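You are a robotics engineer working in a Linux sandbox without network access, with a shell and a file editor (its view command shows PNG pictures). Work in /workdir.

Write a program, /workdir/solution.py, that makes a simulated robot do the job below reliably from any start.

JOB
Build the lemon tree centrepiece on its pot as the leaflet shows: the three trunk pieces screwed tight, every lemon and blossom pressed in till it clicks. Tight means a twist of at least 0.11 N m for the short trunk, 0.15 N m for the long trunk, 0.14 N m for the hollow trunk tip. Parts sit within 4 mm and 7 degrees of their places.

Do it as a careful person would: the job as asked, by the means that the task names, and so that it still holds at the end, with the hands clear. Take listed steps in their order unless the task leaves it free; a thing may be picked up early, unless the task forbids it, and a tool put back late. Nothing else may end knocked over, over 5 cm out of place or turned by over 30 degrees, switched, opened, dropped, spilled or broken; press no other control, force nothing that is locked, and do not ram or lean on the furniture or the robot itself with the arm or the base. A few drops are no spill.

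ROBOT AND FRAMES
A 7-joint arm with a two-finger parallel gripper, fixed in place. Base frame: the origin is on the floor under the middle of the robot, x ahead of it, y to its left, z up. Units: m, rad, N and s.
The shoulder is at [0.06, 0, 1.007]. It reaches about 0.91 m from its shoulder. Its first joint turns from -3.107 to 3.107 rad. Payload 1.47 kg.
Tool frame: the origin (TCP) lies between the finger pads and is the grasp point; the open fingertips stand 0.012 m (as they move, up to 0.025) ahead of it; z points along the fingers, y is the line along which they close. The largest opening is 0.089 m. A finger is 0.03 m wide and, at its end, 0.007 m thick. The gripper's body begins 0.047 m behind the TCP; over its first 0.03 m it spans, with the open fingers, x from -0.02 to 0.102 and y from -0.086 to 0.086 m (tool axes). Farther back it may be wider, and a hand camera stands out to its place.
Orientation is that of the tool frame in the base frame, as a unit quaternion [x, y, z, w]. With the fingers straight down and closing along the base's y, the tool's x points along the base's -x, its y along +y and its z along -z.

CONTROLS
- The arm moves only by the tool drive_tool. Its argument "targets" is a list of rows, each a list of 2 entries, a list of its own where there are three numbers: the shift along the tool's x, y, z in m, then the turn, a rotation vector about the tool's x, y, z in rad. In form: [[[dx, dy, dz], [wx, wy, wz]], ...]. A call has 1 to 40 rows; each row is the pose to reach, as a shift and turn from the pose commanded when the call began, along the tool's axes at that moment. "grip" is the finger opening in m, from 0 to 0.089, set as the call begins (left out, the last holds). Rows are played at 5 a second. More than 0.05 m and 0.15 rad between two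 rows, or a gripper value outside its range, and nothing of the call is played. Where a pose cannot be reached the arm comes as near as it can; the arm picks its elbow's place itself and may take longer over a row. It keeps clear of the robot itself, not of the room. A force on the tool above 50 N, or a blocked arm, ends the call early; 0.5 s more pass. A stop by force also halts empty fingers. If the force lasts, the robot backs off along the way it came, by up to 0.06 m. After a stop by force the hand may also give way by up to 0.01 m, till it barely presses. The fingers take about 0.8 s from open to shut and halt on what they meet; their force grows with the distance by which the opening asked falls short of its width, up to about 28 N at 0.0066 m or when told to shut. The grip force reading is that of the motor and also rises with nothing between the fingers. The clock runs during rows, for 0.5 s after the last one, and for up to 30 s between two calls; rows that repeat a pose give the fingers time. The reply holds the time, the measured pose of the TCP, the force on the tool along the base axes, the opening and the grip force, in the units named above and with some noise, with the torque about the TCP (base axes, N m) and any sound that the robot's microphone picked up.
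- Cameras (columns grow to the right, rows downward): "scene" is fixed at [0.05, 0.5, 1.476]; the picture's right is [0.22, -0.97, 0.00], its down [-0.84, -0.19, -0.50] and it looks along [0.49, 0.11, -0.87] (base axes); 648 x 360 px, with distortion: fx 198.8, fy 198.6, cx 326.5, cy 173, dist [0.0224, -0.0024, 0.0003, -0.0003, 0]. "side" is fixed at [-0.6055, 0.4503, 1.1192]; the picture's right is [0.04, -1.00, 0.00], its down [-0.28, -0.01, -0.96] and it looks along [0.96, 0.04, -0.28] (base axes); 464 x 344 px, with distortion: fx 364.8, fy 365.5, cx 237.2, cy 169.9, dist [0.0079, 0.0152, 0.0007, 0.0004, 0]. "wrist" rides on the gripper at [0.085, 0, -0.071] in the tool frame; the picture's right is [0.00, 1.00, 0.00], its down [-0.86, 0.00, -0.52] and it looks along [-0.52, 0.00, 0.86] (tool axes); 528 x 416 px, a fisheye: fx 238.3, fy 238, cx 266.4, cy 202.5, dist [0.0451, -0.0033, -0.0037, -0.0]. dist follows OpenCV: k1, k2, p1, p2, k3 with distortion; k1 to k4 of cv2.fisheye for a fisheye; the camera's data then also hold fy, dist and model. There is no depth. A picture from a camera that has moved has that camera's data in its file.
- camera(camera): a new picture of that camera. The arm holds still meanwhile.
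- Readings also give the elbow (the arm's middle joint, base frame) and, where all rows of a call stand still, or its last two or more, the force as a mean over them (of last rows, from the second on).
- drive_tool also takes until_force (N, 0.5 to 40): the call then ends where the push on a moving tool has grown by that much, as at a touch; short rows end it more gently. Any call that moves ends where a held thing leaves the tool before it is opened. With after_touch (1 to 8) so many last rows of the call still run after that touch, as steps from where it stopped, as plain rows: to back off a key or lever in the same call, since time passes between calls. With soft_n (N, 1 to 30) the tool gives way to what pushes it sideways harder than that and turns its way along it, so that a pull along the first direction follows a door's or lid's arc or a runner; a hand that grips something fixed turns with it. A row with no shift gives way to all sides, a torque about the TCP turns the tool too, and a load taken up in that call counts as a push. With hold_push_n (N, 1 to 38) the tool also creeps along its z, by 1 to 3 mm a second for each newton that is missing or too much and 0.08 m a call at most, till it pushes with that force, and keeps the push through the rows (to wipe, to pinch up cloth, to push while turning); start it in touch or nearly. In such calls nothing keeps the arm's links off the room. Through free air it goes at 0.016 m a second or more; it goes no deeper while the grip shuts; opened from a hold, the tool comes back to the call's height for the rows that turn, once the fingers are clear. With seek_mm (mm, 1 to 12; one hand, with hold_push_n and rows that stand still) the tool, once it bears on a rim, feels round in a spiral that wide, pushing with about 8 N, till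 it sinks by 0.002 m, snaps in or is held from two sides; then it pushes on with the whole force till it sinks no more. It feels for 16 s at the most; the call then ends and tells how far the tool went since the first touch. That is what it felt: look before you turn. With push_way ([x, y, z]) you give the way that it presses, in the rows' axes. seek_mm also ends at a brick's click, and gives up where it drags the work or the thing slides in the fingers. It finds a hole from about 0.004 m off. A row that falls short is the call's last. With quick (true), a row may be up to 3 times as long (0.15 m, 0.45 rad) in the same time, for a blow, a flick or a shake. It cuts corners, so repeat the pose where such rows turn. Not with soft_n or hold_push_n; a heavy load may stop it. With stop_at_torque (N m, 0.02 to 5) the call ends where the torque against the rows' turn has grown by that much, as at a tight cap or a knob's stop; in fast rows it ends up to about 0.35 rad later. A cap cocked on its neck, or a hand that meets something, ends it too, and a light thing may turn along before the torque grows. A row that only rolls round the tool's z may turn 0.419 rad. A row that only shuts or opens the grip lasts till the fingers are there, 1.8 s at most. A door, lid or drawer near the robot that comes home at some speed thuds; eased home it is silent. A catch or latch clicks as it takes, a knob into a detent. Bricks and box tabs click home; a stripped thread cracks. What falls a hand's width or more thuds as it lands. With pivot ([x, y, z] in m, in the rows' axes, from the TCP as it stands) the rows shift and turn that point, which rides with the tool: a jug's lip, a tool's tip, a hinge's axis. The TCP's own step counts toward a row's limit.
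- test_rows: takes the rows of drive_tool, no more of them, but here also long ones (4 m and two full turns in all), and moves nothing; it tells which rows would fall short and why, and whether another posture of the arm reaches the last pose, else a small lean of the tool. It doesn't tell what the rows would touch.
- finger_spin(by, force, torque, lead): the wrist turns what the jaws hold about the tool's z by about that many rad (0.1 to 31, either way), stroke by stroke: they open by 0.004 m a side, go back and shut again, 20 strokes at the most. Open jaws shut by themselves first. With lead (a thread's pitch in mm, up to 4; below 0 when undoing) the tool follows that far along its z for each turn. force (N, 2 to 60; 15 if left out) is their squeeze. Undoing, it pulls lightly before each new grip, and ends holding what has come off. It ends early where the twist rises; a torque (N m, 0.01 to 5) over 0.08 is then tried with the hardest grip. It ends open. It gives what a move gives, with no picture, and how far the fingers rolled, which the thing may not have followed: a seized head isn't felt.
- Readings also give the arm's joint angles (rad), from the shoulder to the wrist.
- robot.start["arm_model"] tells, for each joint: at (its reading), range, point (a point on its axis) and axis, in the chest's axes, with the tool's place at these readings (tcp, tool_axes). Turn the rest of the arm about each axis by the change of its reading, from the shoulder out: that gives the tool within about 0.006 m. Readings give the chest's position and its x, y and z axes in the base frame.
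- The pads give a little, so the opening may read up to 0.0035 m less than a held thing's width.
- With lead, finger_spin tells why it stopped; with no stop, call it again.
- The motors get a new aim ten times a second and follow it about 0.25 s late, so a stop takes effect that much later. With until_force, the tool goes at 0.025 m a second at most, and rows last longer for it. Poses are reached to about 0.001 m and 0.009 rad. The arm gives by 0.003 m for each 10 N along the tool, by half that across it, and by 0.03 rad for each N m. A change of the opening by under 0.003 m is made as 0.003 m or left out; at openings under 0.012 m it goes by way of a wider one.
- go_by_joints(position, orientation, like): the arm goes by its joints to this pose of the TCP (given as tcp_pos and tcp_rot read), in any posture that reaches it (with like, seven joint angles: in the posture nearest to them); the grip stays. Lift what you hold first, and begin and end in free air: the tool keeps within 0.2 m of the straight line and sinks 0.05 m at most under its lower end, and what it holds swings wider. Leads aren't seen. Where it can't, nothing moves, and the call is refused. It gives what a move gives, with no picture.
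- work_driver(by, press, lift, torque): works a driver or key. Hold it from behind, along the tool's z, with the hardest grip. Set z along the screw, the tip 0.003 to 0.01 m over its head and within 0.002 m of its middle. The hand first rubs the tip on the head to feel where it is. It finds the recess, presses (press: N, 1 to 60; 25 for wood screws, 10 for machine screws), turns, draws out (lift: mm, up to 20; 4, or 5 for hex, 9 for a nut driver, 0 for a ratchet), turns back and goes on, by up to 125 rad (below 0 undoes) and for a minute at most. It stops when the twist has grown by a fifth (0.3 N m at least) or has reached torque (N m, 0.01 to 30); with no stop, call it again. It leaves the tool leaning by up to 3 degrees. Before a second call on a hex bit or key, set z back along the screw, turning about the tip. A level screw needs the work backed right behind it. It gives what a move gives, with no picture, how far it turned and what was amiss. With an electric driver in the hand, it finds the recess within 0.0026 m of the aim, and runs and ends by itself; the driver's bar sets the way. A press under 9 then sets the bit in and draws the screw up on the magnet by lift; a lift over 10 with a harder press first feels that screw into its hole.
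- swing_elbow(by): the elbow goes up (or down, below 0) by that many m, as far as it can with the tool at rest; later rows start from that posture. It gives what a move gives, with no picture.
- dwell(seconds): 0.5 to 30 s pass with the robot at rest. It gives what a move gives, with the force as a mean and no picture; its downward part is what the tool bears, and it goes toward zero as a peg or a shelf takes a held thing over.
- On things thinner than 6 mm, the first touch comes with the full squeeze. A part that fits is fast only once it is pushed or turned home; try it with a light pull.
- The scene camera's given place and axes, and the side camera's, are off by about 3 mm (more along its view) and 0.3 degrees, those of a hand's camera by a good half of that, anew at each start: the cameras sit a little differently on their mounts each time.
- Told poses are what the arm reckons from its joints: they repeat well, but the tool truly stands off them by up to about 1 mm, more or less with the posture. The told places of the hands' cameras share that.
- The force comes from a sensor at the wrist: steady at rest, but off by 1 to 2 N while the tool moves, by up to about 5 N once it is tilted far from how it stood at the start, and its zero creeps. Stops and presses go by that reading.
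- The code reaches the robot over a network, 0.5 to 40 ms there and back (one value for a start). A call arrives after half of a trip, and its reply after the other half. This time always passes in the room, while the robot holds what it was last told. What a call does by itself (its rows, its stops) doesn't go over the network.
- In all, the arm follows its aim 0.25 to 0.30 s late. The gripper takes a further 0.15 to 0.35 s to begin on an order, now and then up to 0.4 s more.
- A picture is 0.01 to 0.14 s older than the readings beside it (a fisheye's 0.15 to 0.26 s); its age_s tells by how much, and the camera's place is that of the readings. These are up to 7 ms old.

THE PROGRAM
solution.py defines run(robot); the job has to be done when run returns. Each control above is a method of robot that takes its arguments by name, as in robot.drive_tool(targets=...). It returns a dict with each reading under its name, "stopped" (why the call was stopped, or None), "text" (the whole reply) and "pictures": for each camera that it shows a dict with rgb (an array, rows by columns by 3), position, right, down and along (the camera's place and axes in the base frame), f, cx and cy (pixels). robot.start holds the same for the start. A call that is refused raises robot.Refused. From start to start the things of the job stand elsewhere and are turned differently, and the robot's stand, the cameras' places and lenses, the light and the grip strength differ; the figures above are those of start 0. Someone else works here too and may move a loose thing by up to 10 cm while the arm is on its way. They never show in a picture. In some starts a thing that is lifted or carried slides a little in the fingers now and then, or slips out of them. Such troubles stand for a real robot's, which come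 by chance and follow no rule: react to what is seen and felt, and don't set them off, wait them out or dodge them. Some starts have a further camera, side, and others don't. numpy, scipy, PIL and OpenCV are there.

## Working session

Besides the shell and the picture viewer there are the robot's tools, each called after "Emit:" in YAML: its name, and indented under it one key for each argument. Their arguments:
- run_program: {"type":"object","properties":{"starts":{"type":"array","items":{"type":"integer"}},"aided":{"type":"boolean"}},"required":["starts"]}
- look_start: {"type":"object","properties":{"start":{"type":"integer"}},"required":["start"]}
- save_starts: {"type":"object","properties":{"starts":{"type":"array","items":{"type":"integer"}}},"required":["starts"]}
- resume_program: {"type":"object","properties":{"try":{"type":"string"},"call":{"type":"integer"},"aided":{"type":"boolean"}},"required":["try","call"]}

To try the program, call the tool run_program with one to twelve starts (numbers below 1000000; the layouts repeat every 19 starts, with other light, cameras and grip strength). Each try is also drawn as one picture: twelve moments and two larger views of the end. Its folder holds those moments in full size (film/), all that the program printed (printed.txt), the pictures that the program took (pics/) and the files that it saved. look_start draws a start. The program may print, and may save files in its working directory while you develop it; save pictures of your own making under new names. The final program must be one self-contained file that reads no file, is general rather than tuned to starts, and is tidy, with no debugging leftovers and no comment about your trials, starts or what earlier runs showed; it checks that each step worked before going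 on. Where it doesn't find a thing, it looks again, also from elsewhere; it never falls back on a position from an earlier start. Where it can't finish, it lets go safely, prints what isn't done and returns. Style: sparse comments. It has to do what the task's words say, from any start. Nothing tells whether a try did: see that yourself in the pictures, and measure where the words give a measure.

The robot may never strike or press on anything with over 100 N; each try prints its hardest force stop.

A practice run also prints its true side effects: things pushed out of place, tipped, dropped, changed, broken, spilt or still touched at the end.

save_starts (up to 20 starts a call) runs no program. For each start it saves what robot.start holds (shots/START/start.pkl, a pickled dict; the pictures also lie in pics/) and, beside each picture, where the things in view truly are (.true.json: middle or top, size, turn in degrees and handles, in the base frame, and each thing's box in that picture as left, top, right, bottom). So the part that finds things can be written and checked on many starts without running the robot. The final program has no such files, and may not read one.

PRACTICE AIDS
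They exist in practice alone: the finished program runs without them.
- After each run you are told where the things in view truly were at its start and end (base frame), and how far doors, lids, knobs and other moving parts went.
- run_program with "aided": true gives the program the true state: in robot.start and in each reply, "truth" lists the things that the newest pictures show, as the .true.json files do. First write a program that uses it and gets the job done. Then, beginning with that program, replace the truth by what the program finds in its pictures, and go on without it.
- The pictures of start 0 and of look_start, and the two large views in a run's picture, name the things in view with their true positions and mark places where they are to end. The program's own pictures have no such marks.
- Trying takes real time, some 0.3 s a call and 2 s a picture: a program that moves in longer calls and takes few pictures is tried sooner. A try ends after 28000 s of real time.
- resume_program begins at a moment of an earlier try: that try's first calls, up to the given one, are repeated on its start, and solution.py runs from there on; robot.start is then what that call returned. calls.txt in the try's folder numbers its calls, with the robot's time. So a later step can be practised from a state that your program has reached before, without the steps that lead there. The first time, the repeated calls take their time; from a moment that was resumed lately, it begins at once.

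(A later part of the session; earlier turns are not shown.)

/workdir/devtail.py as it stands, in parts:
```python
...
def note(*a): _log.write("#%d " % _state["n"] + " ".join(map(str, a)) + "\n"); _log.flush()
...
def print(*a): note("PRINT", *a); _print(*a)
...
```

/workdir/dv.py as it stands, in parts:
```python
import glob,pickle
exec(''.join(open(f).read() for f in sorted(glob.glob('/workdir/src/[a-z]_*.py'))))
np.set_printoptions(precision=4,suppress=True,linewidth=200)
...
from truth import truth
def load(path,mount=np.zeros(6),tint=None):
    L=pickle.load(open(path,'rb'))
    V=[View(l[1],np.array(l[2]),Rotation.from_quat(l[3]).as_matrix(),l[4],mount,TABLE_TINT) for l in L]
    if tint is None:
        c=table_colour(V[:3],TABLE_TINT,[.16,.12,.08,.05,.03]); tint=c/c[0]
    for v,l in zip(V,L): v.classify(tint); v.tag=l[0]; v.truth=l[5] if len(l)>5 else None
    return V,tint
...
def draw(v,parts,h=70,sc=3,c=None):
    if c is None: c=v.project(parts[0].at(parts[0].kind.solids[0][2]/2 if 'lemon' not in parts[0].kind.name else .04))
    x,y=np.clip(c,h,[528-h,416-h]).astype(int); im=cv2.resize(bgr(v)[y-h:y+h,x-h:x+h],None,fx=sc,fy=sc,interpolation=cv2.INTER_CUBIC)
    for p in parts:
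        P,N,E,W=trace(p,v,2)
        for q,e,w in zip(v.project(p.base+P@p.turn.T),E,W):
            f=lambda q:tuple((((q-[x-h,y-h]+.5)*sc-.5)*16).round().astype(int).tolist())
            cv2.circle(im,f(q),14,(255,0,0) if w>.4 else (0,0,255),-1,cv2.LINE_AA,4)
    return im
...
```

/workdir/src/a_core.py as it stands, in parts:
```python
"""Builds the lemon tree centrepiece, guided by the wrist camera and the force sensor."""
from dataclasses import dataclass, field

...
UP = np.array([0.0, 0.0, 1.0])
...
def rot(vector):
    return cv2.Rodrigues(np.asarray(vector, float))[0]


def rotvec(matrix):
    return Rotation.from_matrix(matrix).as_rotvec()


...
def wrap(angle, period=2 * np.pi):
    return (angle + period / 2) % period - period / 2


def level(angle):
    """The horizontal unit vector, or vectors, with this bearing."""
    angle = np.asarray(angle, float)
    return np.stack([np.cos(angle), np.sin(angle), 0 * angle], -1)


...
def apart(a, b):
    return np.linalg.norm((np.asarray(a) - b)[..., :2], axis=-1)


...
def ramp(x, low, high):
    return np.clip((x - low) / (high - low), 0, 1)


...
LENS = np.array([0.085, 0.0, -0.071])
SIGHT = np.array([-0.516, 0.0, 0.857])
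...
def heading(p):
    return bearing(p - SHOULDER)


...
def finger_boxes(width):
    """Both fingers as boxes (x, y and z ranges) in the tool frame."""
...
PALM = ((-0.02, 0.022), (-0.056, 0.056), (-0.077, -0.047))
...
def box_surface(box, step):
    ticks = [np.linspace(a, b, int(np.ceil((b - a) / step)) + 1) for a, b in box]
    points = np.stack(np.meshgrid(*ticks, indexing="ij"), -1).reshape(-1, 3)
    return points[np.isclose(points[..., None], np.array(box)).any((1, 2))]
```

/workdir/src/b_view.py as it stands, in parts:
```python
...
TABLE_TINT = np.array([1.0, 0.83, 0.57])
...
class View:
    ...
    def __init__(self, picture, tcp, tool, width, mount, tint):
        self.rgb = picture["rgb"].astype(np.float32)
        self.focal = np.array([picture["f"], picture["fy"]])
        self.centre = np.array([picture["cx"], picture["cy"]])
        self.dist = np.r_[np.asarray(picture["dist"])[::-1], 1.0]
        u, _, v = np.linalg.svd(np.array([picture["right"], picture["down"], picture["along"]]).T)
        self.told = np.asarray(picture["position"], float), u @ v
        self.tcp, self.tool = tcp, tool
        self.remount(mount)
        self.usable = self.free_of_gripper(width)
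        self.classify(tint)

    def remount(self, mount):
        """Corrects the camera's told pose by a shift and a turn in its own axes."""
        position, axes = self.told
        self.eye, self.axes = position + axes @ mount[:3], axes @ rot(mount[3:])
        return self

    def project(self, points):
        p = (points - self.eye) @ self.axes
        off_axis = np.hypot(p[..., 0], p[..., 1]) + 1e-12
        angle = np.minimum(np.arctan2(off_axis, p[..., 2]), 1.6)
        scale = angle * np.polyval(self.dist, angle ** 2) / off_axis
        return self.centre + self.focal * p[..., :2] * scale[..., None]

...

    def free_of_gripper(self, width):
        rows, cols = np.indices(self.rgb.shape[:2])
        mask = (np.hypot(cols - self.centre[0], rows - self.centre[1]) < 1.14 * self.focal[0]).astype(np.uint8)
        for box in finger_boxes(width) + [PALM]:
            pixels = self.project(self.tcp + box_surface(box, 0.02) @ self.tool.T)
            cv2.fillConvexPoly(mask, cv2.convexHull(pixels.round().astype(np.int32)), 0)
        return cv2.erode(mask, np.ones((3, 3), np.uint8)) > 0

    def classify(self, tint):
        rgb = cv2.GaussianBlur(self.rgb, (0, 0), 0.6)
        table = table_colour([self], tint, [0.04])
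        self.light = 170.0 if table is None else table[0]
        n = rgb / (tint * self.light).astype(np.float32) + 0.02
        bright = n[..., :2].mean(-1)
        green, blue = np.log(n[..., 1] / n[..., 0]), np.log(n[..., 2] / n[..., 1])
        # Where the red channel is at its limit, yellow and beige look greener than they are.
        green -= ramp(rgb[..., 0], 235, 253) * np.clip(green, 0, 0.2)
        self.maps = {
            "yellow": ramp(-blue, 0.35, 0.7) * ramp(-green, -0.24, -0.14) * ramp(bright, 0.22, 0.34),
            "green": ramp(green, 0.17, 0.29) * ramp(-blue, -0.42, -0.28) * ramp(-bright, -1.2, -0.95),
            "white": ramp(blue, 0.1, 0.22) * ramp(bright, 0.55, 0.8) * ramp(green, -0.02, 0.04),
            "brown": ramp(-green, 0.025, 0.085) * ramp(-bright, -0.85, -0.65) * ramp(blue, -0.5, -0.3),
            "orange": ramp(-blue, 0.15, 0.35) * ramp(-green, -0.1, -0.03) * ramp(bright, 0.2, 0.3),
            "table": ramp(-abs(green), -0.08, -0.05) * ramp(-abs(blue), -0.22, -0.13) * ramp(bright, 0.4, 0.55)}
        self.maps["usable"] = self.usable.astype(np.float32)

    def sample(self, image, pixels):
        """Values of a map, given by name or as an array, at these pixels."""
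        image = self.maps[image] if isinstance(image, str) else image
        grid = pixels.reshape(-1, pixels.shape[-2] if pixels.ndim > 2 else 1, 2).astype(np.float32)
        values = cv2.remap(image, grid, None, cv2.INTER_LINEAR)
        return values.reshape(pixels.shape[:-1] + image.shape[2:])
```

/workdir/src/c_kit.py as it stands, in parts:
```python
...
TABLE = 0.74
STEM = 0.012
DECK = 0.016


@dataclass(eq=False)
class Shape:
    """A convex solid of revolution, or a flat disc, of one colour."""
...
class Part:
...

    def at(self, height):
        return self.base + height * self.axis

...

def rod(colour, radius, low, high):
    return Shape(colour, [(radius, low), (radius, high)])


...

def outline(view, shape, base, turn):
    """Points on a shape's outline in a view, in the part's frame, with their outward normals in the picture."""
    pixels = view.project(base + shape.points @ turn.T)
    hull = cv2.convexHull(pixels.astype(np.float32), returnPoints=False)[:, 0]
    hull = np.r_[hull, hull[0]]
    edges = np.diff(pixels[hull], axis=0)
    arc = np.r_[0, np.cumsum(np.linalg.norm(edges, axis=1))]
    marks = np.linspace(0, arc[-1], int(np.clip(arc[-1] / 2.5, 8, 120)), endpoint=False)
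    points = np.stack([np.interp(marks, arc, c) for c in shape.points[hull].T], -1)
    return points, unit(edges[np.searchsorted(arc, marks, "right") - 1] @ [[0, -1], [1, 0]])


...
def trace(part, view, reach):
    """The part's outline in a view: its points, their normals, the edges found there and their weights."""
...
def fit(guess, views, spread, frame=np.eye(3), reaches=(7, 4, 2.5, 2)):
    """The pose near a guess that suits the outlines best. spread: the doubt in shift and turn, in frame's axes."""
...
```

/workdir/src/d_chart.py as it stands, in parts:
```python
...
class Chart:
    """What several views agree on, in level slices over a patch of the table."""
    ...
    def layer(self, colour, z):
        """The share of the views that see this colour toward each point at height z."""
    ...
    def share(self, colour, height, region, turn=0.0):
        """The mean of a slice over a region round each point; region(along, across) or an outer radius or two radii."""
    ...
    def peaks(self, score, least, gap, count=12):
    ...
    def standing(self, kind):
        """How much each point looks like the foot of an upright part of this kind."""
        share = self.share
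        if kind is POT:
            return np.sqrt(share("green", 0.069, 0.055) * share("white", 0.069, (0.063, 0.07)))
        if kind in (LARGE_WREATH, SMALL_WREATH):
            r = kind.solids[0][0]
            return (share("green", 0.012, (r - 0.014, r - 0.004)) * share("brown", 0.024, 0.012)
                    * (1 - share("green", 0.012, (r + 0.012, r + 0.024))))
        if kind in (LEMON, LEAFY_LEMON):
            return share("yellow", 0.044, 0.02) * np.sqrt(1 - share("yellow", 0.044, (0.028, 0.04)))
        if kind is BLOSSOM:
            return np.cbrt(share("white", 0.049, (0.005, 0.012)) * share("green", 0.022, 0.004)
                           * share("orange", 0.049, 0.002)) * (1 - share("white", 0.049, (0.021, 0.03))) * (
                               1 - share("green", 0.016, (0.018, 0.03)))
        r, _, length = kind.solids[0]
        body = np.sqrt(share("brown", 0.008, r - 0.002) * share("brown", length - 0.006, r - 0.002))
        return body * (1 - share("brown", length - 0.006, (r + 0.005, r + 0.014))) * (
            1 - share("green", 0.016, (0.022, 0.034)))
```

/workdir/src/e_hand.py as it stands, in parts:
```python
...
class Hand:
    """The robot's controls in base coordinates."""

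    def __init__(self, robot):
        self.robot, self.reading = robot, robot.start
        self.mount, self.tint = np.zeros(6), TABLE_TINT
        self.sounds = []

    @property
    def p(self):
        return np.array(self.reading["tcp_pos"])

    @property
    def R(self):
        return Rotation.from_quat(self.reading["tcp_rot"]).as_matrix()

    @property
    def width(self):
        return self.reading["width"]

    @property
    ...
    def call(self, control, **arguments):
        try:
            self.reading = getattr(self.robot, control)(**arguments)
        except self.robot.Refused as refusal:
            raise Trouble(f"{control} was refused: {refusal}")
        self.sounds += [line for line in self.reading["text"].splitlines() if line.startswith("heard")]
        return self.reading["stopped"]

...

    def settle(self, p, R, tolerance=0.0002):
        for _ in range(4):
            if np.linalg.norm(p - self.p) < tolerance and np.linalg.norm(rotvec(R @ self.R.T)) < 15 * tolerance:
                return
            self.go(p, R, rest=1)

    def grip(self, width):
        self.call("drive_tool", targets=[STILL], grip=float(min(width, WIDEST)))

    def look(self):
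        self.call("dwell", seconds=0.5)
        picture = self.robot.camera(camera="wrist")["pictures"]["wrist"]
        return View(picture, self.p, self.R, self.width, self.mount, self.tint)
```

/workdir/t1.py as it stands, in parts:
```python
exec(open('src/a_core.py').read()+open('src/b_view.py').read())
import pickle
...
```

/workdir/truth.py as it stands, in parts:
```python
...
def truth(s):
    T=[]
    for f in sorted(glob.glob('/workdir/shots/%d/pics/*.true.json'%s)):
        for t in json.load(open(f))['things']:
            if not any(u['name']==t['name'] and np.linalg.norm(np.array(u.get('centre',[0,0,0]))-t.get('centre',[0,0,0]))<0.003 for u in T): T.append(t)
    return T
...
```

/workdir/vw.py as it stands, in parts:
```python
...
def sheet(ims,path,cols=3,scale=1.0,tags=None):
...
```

```bash
cd /workdir
python3 - <<'E'
s=open('src/b_view.py').read()
a=s.index('        u, _, v = np.linalg.svd'); b=s.index('    def project')
s=s[:a]+'''        self.tcp, self.tool = tcp, tool
        self.remount(mount)
        rows, cols = np.indices(self.rgb.shape[:2])
        self.usable = np.hypot(cols - self.centre[0], rows - self.centre[1]) < 1.14 * self.focal[0]
        self.round_fingers = self.usable = self.free_of([tcp + box_surface(PALM, 0.02) @ tool.T])
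        self.usable = self.free_of([tcp + box_surface(box, 0.02) @ tool.T for box in finger_boxes(width)])
        self.classify(tint)

    def remount(self, mount):
        """mount: the camera's place and its rotation vector in the tool frame."""
        self.eye, self.axes = self.tcp + self.tool @ mount[:3], self.tool @ rot(mount[3:])
        return self

'''+s[b:]
a=s.index('    def free_of_gripper'); b=s.index('    def classify')
s=s[:a]+'''    def free_of(self, bodies):
        """The usable pixels that none of these convex bodies covers."""
        mask = self.usable.astype(np.uint8)
        for points in bodies:
            cv2.fillConvexPoly(mask, cv2.convexHull(self.project(points).round().astype(np.int32)), 0)
        return cv2.erode(mask, np.ones((3, 3), np.uint8)) > 0

    def limited_to(self, usable):
        view = copy(self)
        view.usable, view.maps = usable, dict(self.maps, usable=usable.astype(np.float32))
        return view

    def past(self, parts):
        """This view without what these parts cover."""
        return self.limited_to(self.free_of([p.base + s @ p.turn.T for p in parts for s in p.kind.skins]))

'''+s[b:]
s=s.replace('''            "table": ramp(''','''            "dark": ramp(-bright, -0.15, -0.08),
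            "table": ramp(''')
open('src/b_view.py','w').write(s)
s=open('src/a_core.py').read()
s=s.replace("from dataclasses import","from copy import copy\nfrom dataclasses import")
open('src/a_core.py','w').write(s)

s=open('src/c_kit.py').read()
a=s.index('@dataclass(eq=False)\nclass Kind'); b=s.index('@dataclass(eq=False)\nclass Part')
s=s[:a]+'''def skin(profile, step=0.004):
    """Points all over a solid of revolution."""
    profile = np.array([(0, profile[0][1])] + profile + [(0, profile[-1][1])])
    arc = np.r_[0, np.cumsum(np.linalg.norm(np.diff(profile, axis=0), axis=1))]
    marks = np.r_[np.arange(0, arc[-1], step), arc[1], arc[-2]]
    return np.concatenate([r * level(np.linspace(0, 2 * np.pi, int(7 * r / step) + 1, endpoint=False)) + h * UP
                           for r, h in zip(*(np.interp(marks, arc, c) for c in profile.T))])


@dataclass(eq=False)
class Kind:
    """shapes: what shows in a picture; solids: the profiles of what takes up room."""
    name: str
    shapes: list
    solids: list
    width: float = 0.0
    grip_height: float = 0.0
    grip_depth: float = 0.0
    period: float = 0.0

    def __post_init__(self):
        self.skins = [skin(profile) for profile in self.solids]
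        self.points = np.concatenate(self.skins)
        self.radius, self.height = self.points[:, 0].max(), self.points[:, 2].max()


'''+s[b:]
a=s.index('def rod('); b=s.index('def outline')
s=s[:a]+'''def rod(radius, low, high):
    return [(radius, low), (radius, high)]


def sockets(radius, count, first=0.0):
    return [radius * level(first + 2 * np.pi * i / count) + DECK * UP for i in range(count)]


def trunk(name, radius, length, grip_height, grip_depth, stud=True):
    body, rest = rod(radius, 0, length), rod(0.004, length, length + STUD)
    top = Shape("white", rest) if stud else Shape("dark", [(0.0045, length)])
    return Kind(name, [Shape("brown", body), top], [body, rest] if stud else [body], 2 * radius, grip_height, grip_depth)


def wreath(name, radius, yellow, white):
    hub = rod(0.0155, DECK, HUB)
    shapes = [Shape("yellow", [(0.0093, 0)], s) for s in yellow] + [Shape("white", [(0.0072, 0)], s) for s in white]
    return Kind(name, shapes + [Shape("brown", hub)], [rod(radius, 0, DECK), hub], 0.031, 0.025, 0.006,
                2 * np.pi / len(yellow))


def lemon(name, leaves):
    slope = np.linspace(-1.4, 1.4, 21)
    body, stem = list(zip(0.0235 * np.cos(slope) ** 0.94, 0.044 + 0.029 * np.sin(slope))), rod(0.00425, 0, 0.016)
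    return Kind(name, [Shape("yellow", body), Shape("green", stem)], [body, stem] + leaves, 0.047, 0.044, 0.018)


LOWER_SOCKETS, BLOSSOM_SOCKETS, UPPER_SOCKETS = sockets(0.063, 4), sockets(0.07, 4, np.pi / 4), sockets(0.0445, 3)
POT = Kind("pot", [Shape("green", [(0.0616, 0.0687)])], [rod(0.071, 0, 0.071), rod(0.004, 0.07, 0.086)])
SHORT_TRUNK = trunk("short trunk", 0.014, 0.032, 0.022, 0.01)
LONG_TRUNK = trunk("long trunk", 0.0125, 0.06, 0.044, 0.014)
TRUNK_TIP = trunk("trunk tip", 0.011, 0.046, 0.032, 0.013, stud=False)
LARGE_WREATH = wreath("large wreath", 0.088, LOWER_SOCKETS, BLOSSOM_SOCKETS)
SMALL_WREATH = wreath("small wreath", 0.06, UPPER_SOCKETS, [])
LEMON = lemon("lemon", [])
LEAFY_LEMON = lemon("leafy lemon", [rod(0.024, 0.07, 0.095)])
BLOSSOM = Kind("blossom", [Shape("green", rod(0.0028, 0, STEM)), Shape("green", rod(0.00625, STEM, 0.036)),
                           Shape("orange", rod(0.0035, 0.046, 0.052))],
               [rod(0.007, 0, 0.04), [(0.009, 0.04), (0.017, 0.047), (0.017, 0.052)]], 0.031, 0.046, 0.013)
TRUNKS, WREATHS, LEMONS = (SHORT_TRUNK, LONG_TRUNK, TRUNK_TIP), (LARGE_WREATH, SMALL_WREATH), (LEMON, LEAFY_LEMON)


'''+s[b:]
s=s.replace("DECK = 0.016\n","DECK = 0.016\nHUB = 0.03\nSTUD = 0.046\n")
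s=s.replace('''    def at(self, height):''','''    @property
    def points(self):
        return self.base + self.kind.points @ self.turn.T

    def at(self, height):''')
s+='''

def calibrate(pot, views, mount):
    """The camera's mount and the pot's place that together explain the pot's outline in all views."""
    def misses(x):
        seen = [((v.remount(x[:6]).project(x[6:] + points) - edges) * normals).sum(1) * clear
                for v, (points, normals, edges, clear) in zip(views, traces)]
        return np.concatenate(seen + [(x[:6] - mount) / 0.01])

    x = np.r_[mount, pot.base]
    for reach in (10, 6, 3, 2, 2):
        traces = [trace(Part(POT, x[6:]), v.remount(x[:6]), reach) for v in views]
        x = least_squares(misses, x, loss="cauchy", f_scale=reach / 5, x_scale=1e-3).x
    return x[:6], Part(POT, x[6:])
'''
open('src/c_kit.py','w').write(s)

s=open('src/d_chart.py').read()
s=s.replace("if kind in (LARGE_WREATH, SMALL_WREATH):\n            r = kind.solids[0][0]","if kind in WREATHS:\n            r = kind.radius").replace("if kind in (LEMON, LEAFY_LEMON):","if kind in LEMONS:").replace("r, _, length = kind.solids[0]","r, length = kind.solids[0][1]")
s+='''
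    def table_top(self):
        """The corners of the table top, as far as it shows."""
        bare = cv2.morphologyEx((self.layer("table", TABLE) > 0.6).astype(np.uint8), cv2.MORPH_OPEN, np.ones((3, 3)))
        labels, _ = ndimage.label(bare)
        largest = labels == 1 + np.bincount(labels.ravel(), minlength=2)[1:].argmax()
        return cv2.convexHull(self.grid[largest][:, :2].astype(np.float32))

    def within(self, corners):
        mask = np.zeros(self.grid.shape[:2], np.uint8)
        return cv2.fillConvexPoly(mask, ((corners - self.grid[0, 0, :2]) / self.step).round().astype(np.int32), 1)

    def leaflet(self, ahead):
        """The middle of the leaflet's foot, and the way that it leans."""
        def best(turn):
            score = (self.share("white", 0.008, lambda a, b: (abs(a - 0.015) < 0.012) & (abs(b) < 0.21), turn)
                     * self.share("table", 0, lambda a, b: (abs(a + 0.015) < 0.012) & (abs(b) < 0.21), turn))
            foot, value = next(self.peaks(score, 0, 1))
            return value, turn, foot

        _, turn, _ = max(map(best, ahead + np.arange(-1.3, 1.31, 0.1)))
        value, turn, foot = max(map(best, turn + np.arange(-0.06, 0.07, 0.02)))
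        note("leaflet", foot, turn, value)  # DEV
        return foot, turn

    def trays(self, table):
        wood = (self.layer("brown", TABLE + 0.018) > 0.45).astype(np.uint8) * table
        size = int(0.05 / self.step)
        wood = cv2.morphologyEx(wood, cv2.MORPH_OPEN, cv2.getStructuringElement(cv2.MORPH_ELLIPSE, (size, size)))
        wood = cv2.dilate(wood, np.ones((3, 3)))
        return self.grid[::2, ::2][wood[::2, ::2] > 0] + (TABLE + 0.018) * UP

    def candidates(self, kind, area):
        """Upright parts of this kind that the views suggest, with how well their outlines match."""
        score = self.standing(kind) * area
        for foot, value in self.peaks(score, 0.22, 0.035, 3 if kind in WREATHS else 12):
            part = Part(kind, foot)
            if kind in WREATHS:
                part = turned_to_match(part, self.views)
            spread = [0.004, 0.004, 0.003 if kind in LEMONS else 0.001, 0, 0, 0.1 * bool(kind.period)]
            part = fit(part, self.views, spread, reaches=(4, 2.5, 2))
            part.match = np.sqrt(part.match * value)
            yield part


def turned_to_match(part, views):
    """A wreath turned so that its yellow sockets lie where the views show them."""
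    angles = np.arange(0, part.kind.period, 0.02)
    spots = [s.offset for s in part.kind.shapes if s.colour == "yellow"]
    points = np.array([part.base + spots @ (part.turn @ rot(a * UP)).T for a in angles])
    votes = sum(v.sample(cv2.blur(v.maps["yellow"] * v.usable, (9, 9)), v.project(points)).sum(1) for v in views)
    votes = ndimage.gaussian_filter1d(votes, 5, mode="wrap")
    return Part(part.kind, part.base, part.turn @ rot(wrap(angles[votes.argmax()], part.kind.period) * UP))
'''
open('src/d_chart.py','w').write(s)

s=open('src/e_hand.py').read()
s=s.replace('''        self.mount, self.tint = np.zeros(6), TABLE_TINT
        self.sounds = []
''','''        lens = robot.start["pictures"]["wrist"]
        axes = np.array([lens["right"], lens["down"], lens["along"]]).T
        self.mount = np.r_[(lens["position"] - self.p) @ self.R, rotvec(self.R.T @ axes)]
        self.tint, self.sounds = TABLE_TINT, []
''')
a=s.index('    def settle'); b=s.index('    def grip')
s=s[:a]+s[b:]
s=s.replace('self.call("dwell", seconds=0.5)','self.call("dwell", seconds=0.8)')
open('src/e_hand.py','w').write(s)
s=open('dv.py').read()
s=s.replace("exec(''.join","note=print\nexec(''.join").replace("p.at","p.at").replace("parts[0].kind.solids[0][2]/2 if 'lemon' not in parts[0].kind.name else .04","parts[0].kind.height/2")
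s=s.replace("def load(path,mount=np.zeros(6),tint=None):","M0=np.r_[LENS,rotvec(np.array([[0,1,0],[-SIGHT[2],0,SIGHT[0]],SIGHT]).T)]\ndef load(path,mount=M0,tint=None):")
open('dv.py','w').write(s)
E
cat > t2.py <<'E'
from dv import *
import time
NAME={LEMON:'lemon pick',BLOSSOM:'blossom pick',SHORT_TRUNK:'short trunk',LONG_TRUNK:'long trunk',TRUNK_TIP:'hollow trunk tip',LARGE_WREATH:'large leaf wreath',SMALL_WREATH:'small leaf wreath'}
ims=[]
for s in (20,21,22,23,32,33,36):
    V,t=load('runs/009_start%d/log.pkl'%s); T=truth(s%19)
    C=Chart(V[:3],(.4,0),.7,.005); b,_=next(C.peaks(C.standing(POT),.3,.1))
    m,pot=calibrate(Part(POT,b),V[12:],M0); V=[v.remount(m) for v in V[:12]]
    t0=time.time(); C=Chart(V,pot.base,.7,.003); print('==',s,pot.base,((m-M0)*1e3).round(1))
    top=C.table_top(); area=C.within(top); foot,turn=Chart(V,pot.base,.7,.005).leaflet(heading(b)); tr=C.trays(area)
    o=0
    for k,c in (('yellow',(0,255,255)),('green',(0,200,0)),('white',(255,255,255)),('brown',(0,0,255)),('table',(110,80,60))): o=o+C.layer(k,TABLE)[...,None]*c
    o=(np.clip(o,0,255)*(.4+.6*area[...,None])).astype(np.uint8); px=lambda p:tuple(((p[:2]-C.grid[0,0,:2])/C.step).round().astype(int).tolist())
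    cv2.line(o,px(foot+.21*level(turn+1.571)),px(foot-.21*level(turn+1.571)),(255,0,255),2)
    for p in tr: cv2.circle(o,px(p),0,(255,255,0))
    ims.append(o)
    for K in NAME:
        o=[]
        for p in sorted(C.candidates(K,area),key=lambda p:-p.match)[:10 if K is LEMON else 6 if K is BLOSSOM else 3]:
            t=min(T,key=lambda t:apart(t['centre'],p.base)); d=apart(t['centre'],p.base)
            o.append('%s%.2f'%(('*%.0f '%(d*1e3) if t['name']==NAME[K] else t['name'][:2]+' ') if d<.012 else '? ',p.match))
        print('  ',K.name[:7],', '.join(o),end=';' if K not in (LEMON,BLOSSOM) else '\n')
    print(time.time()-t0)
sheet(ims,'v/a.png',4,.85)
E
python3 t2.py
```

```text
== 20 [0.4627 0.4058 0.739 ] [ 1.1 -0.1  0.  -8.2 -3.2  0.8]
leaflet [0.3877 0.7408 0.74  ] 0.7853981633974497 0.7154942
   lemon *1 0.76, *1 0.76, *1 0.73, *1 0.71, *2 0.71, *2 0.69, *1 0.69, ? 0.57, ? 0.28, ? 0.18
   blossom *1 0.32, *1 0.30, *1 0.30, *2 0.27
   short t lo 0.59, *2 0.58, ho 0.40;   long tr *2 0.60, ho 0.37, ? 0.18;   trunk t *1 0.60, lo 0.57, sh 0.31;   large w *1 0.69;   small w *2 0.70;4.801331996917725
== 21 [0.5142 0.0096 0.7373] [-0.9 -1.8  1.9 -5.8  5.3  6.3]
leaflet [0.6942 0.2496 0.74  ] -0.037781434673278436 0.5580934
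   lemon *1 0.79, *1 0.77, *1 0.77, *1 0.76, *0 0.73, *1 0.67, *2 0.62, ? 0.61, ? 0.27, ? 0.13
   blossom *2 0.31, *1 0.31, *1 0.26, *3 0.23
   short t *0 0.63, lo 0.60, ho 0.49;   long tr *1 0.62, ho 0.42, ? 0.20;   trunk t *1 0.67, lo 0.58, sh 0.38;   large w *3 0.67;   small w *1 0.67;4.035868167877197
== 22 [0.3559 0.4411 0.7398] [ 0.3 -1.1 -2.6 -4.6  8.3  0.8]
leaflet [0.3259 0.7811 0.74  ] 0.7548783212785968 0.75355285
   lemon *2 0.80, *2 0.78, *1 0.72, *1 0.71, *1 0.71, *2 0.69, *1 0.67, ? 0.61, ? 0.26, ? 0.22
   blossom *1 0.38, *1 0.36, *1 0.34, *0 0.32
   short t *1 0.57, lo 0.56, ho 0.30;   long tr *1 0.62, ho 0.33, ? 0.22;   trunk t lo 0.53, *0 0.52, sh 0.32;   large w *2 0.60;   small w *1 0.61;3.9720635414123535
== 23 [0.6136 0.1102 0.7393] [ 2.   1.5 -0.2 -0.4 -3.9 -7.2]
leaflet [0.8186 0.3402 0.74  ] -0.10260444015011737 0.55982906
   lemon *2 0.75, *3 0.74, *2 0.74, *3 0.73, *2 0.71, *2 0.69, ? 0.69, *3 0.67, ? 0.28, ? 0.21
   blossom *2 0.39, *2 0.38, *1 0.36, *1 0.33
   short t *1 0.68, lo 0.62, ho 0.48;   long tr *1 0.69, ho 0.48, sh 0.33;   trunk t *0 0.72, lo 0.61, sh 0.40;   large w *2 0.80;   small w *2 0.74;3.9664394855499268
== 32 [0.5138 0.211  0.7395] [-4.2 -1.3  2.8 -4.7  4.5  3.7]
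leaflet [0.6988 0.396  0.74  ] -0.043372840186457096 0.7025326
   lemon *3 0.74, *2 0.74, *2 0.73, *2 0.72, *2 0.72, *2 0.72, *2 0.72, ? 0.69, ? 0.33, ? 0.26
   blossom *1 0.45, *2 0.43, *1 0.42, *1 0.39
   short t *1 0.67, lo 0.57, ho 0.51;   long tr *1 0.64, ho 0.47, sh 0.39;   trunk t *1 0.73, lo 0.58, sh 0.40;   large w *0 0.75;   small w *2 0.64;3.9688000679016113
== 33 [0.514  0.2098 0.7389] [ 1.6  0.8  0.3 -5.6 -5.3 -2. ]
leaflet [0.704  0.5698 0.74  ] -0.17253568698477306 0.62893534
   lemon *1 0.77, *1 0.76, *0 0.69, *0 0.68, *2 0.67, *3 0.65, *1 0.64, ? 0.59, ? 0.23, ? 0.15
   blossom *1 0.43, *1 0.37, *1 0.35, *2 0.31
   short t *1 0.60, lo 0.58, ho 0.50;   long tr *0 0.66, ho 0.49, sh 0.40;   trunk t *1 0.80, lo 0.57, sh 0.37;   large w *1 0.68;   small w *0 0.64;4.0835089683532715
== 36 [ 0.3705 -0.3566  0.7398] [-2.4  0.2  1.4 -5.1 -4.2 -0.7]
leaflet [ 0.7605 -0.2716  0.74  ] -0.8929643308339443 0.697199
   lemon *2 0.78, *2 0.76, *2 0.76, *1 0.76, *3 0.74, *2 0.73, *2 0.71, ? 0.67, ? 0.26, ? 0.16
   blossom *2 0.49, *1 0.46, *1 0.39, *1 0.34
   short t *1 0.63, lo 0.56, ho 0.53;   long tr *2 0.67, ho 0.47, ? 0.22;   trunk t *2 0.74, lo 0.58, sh 0.38;   large w *1 0.69;   small w *1 0.71;4.075109004974365
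```

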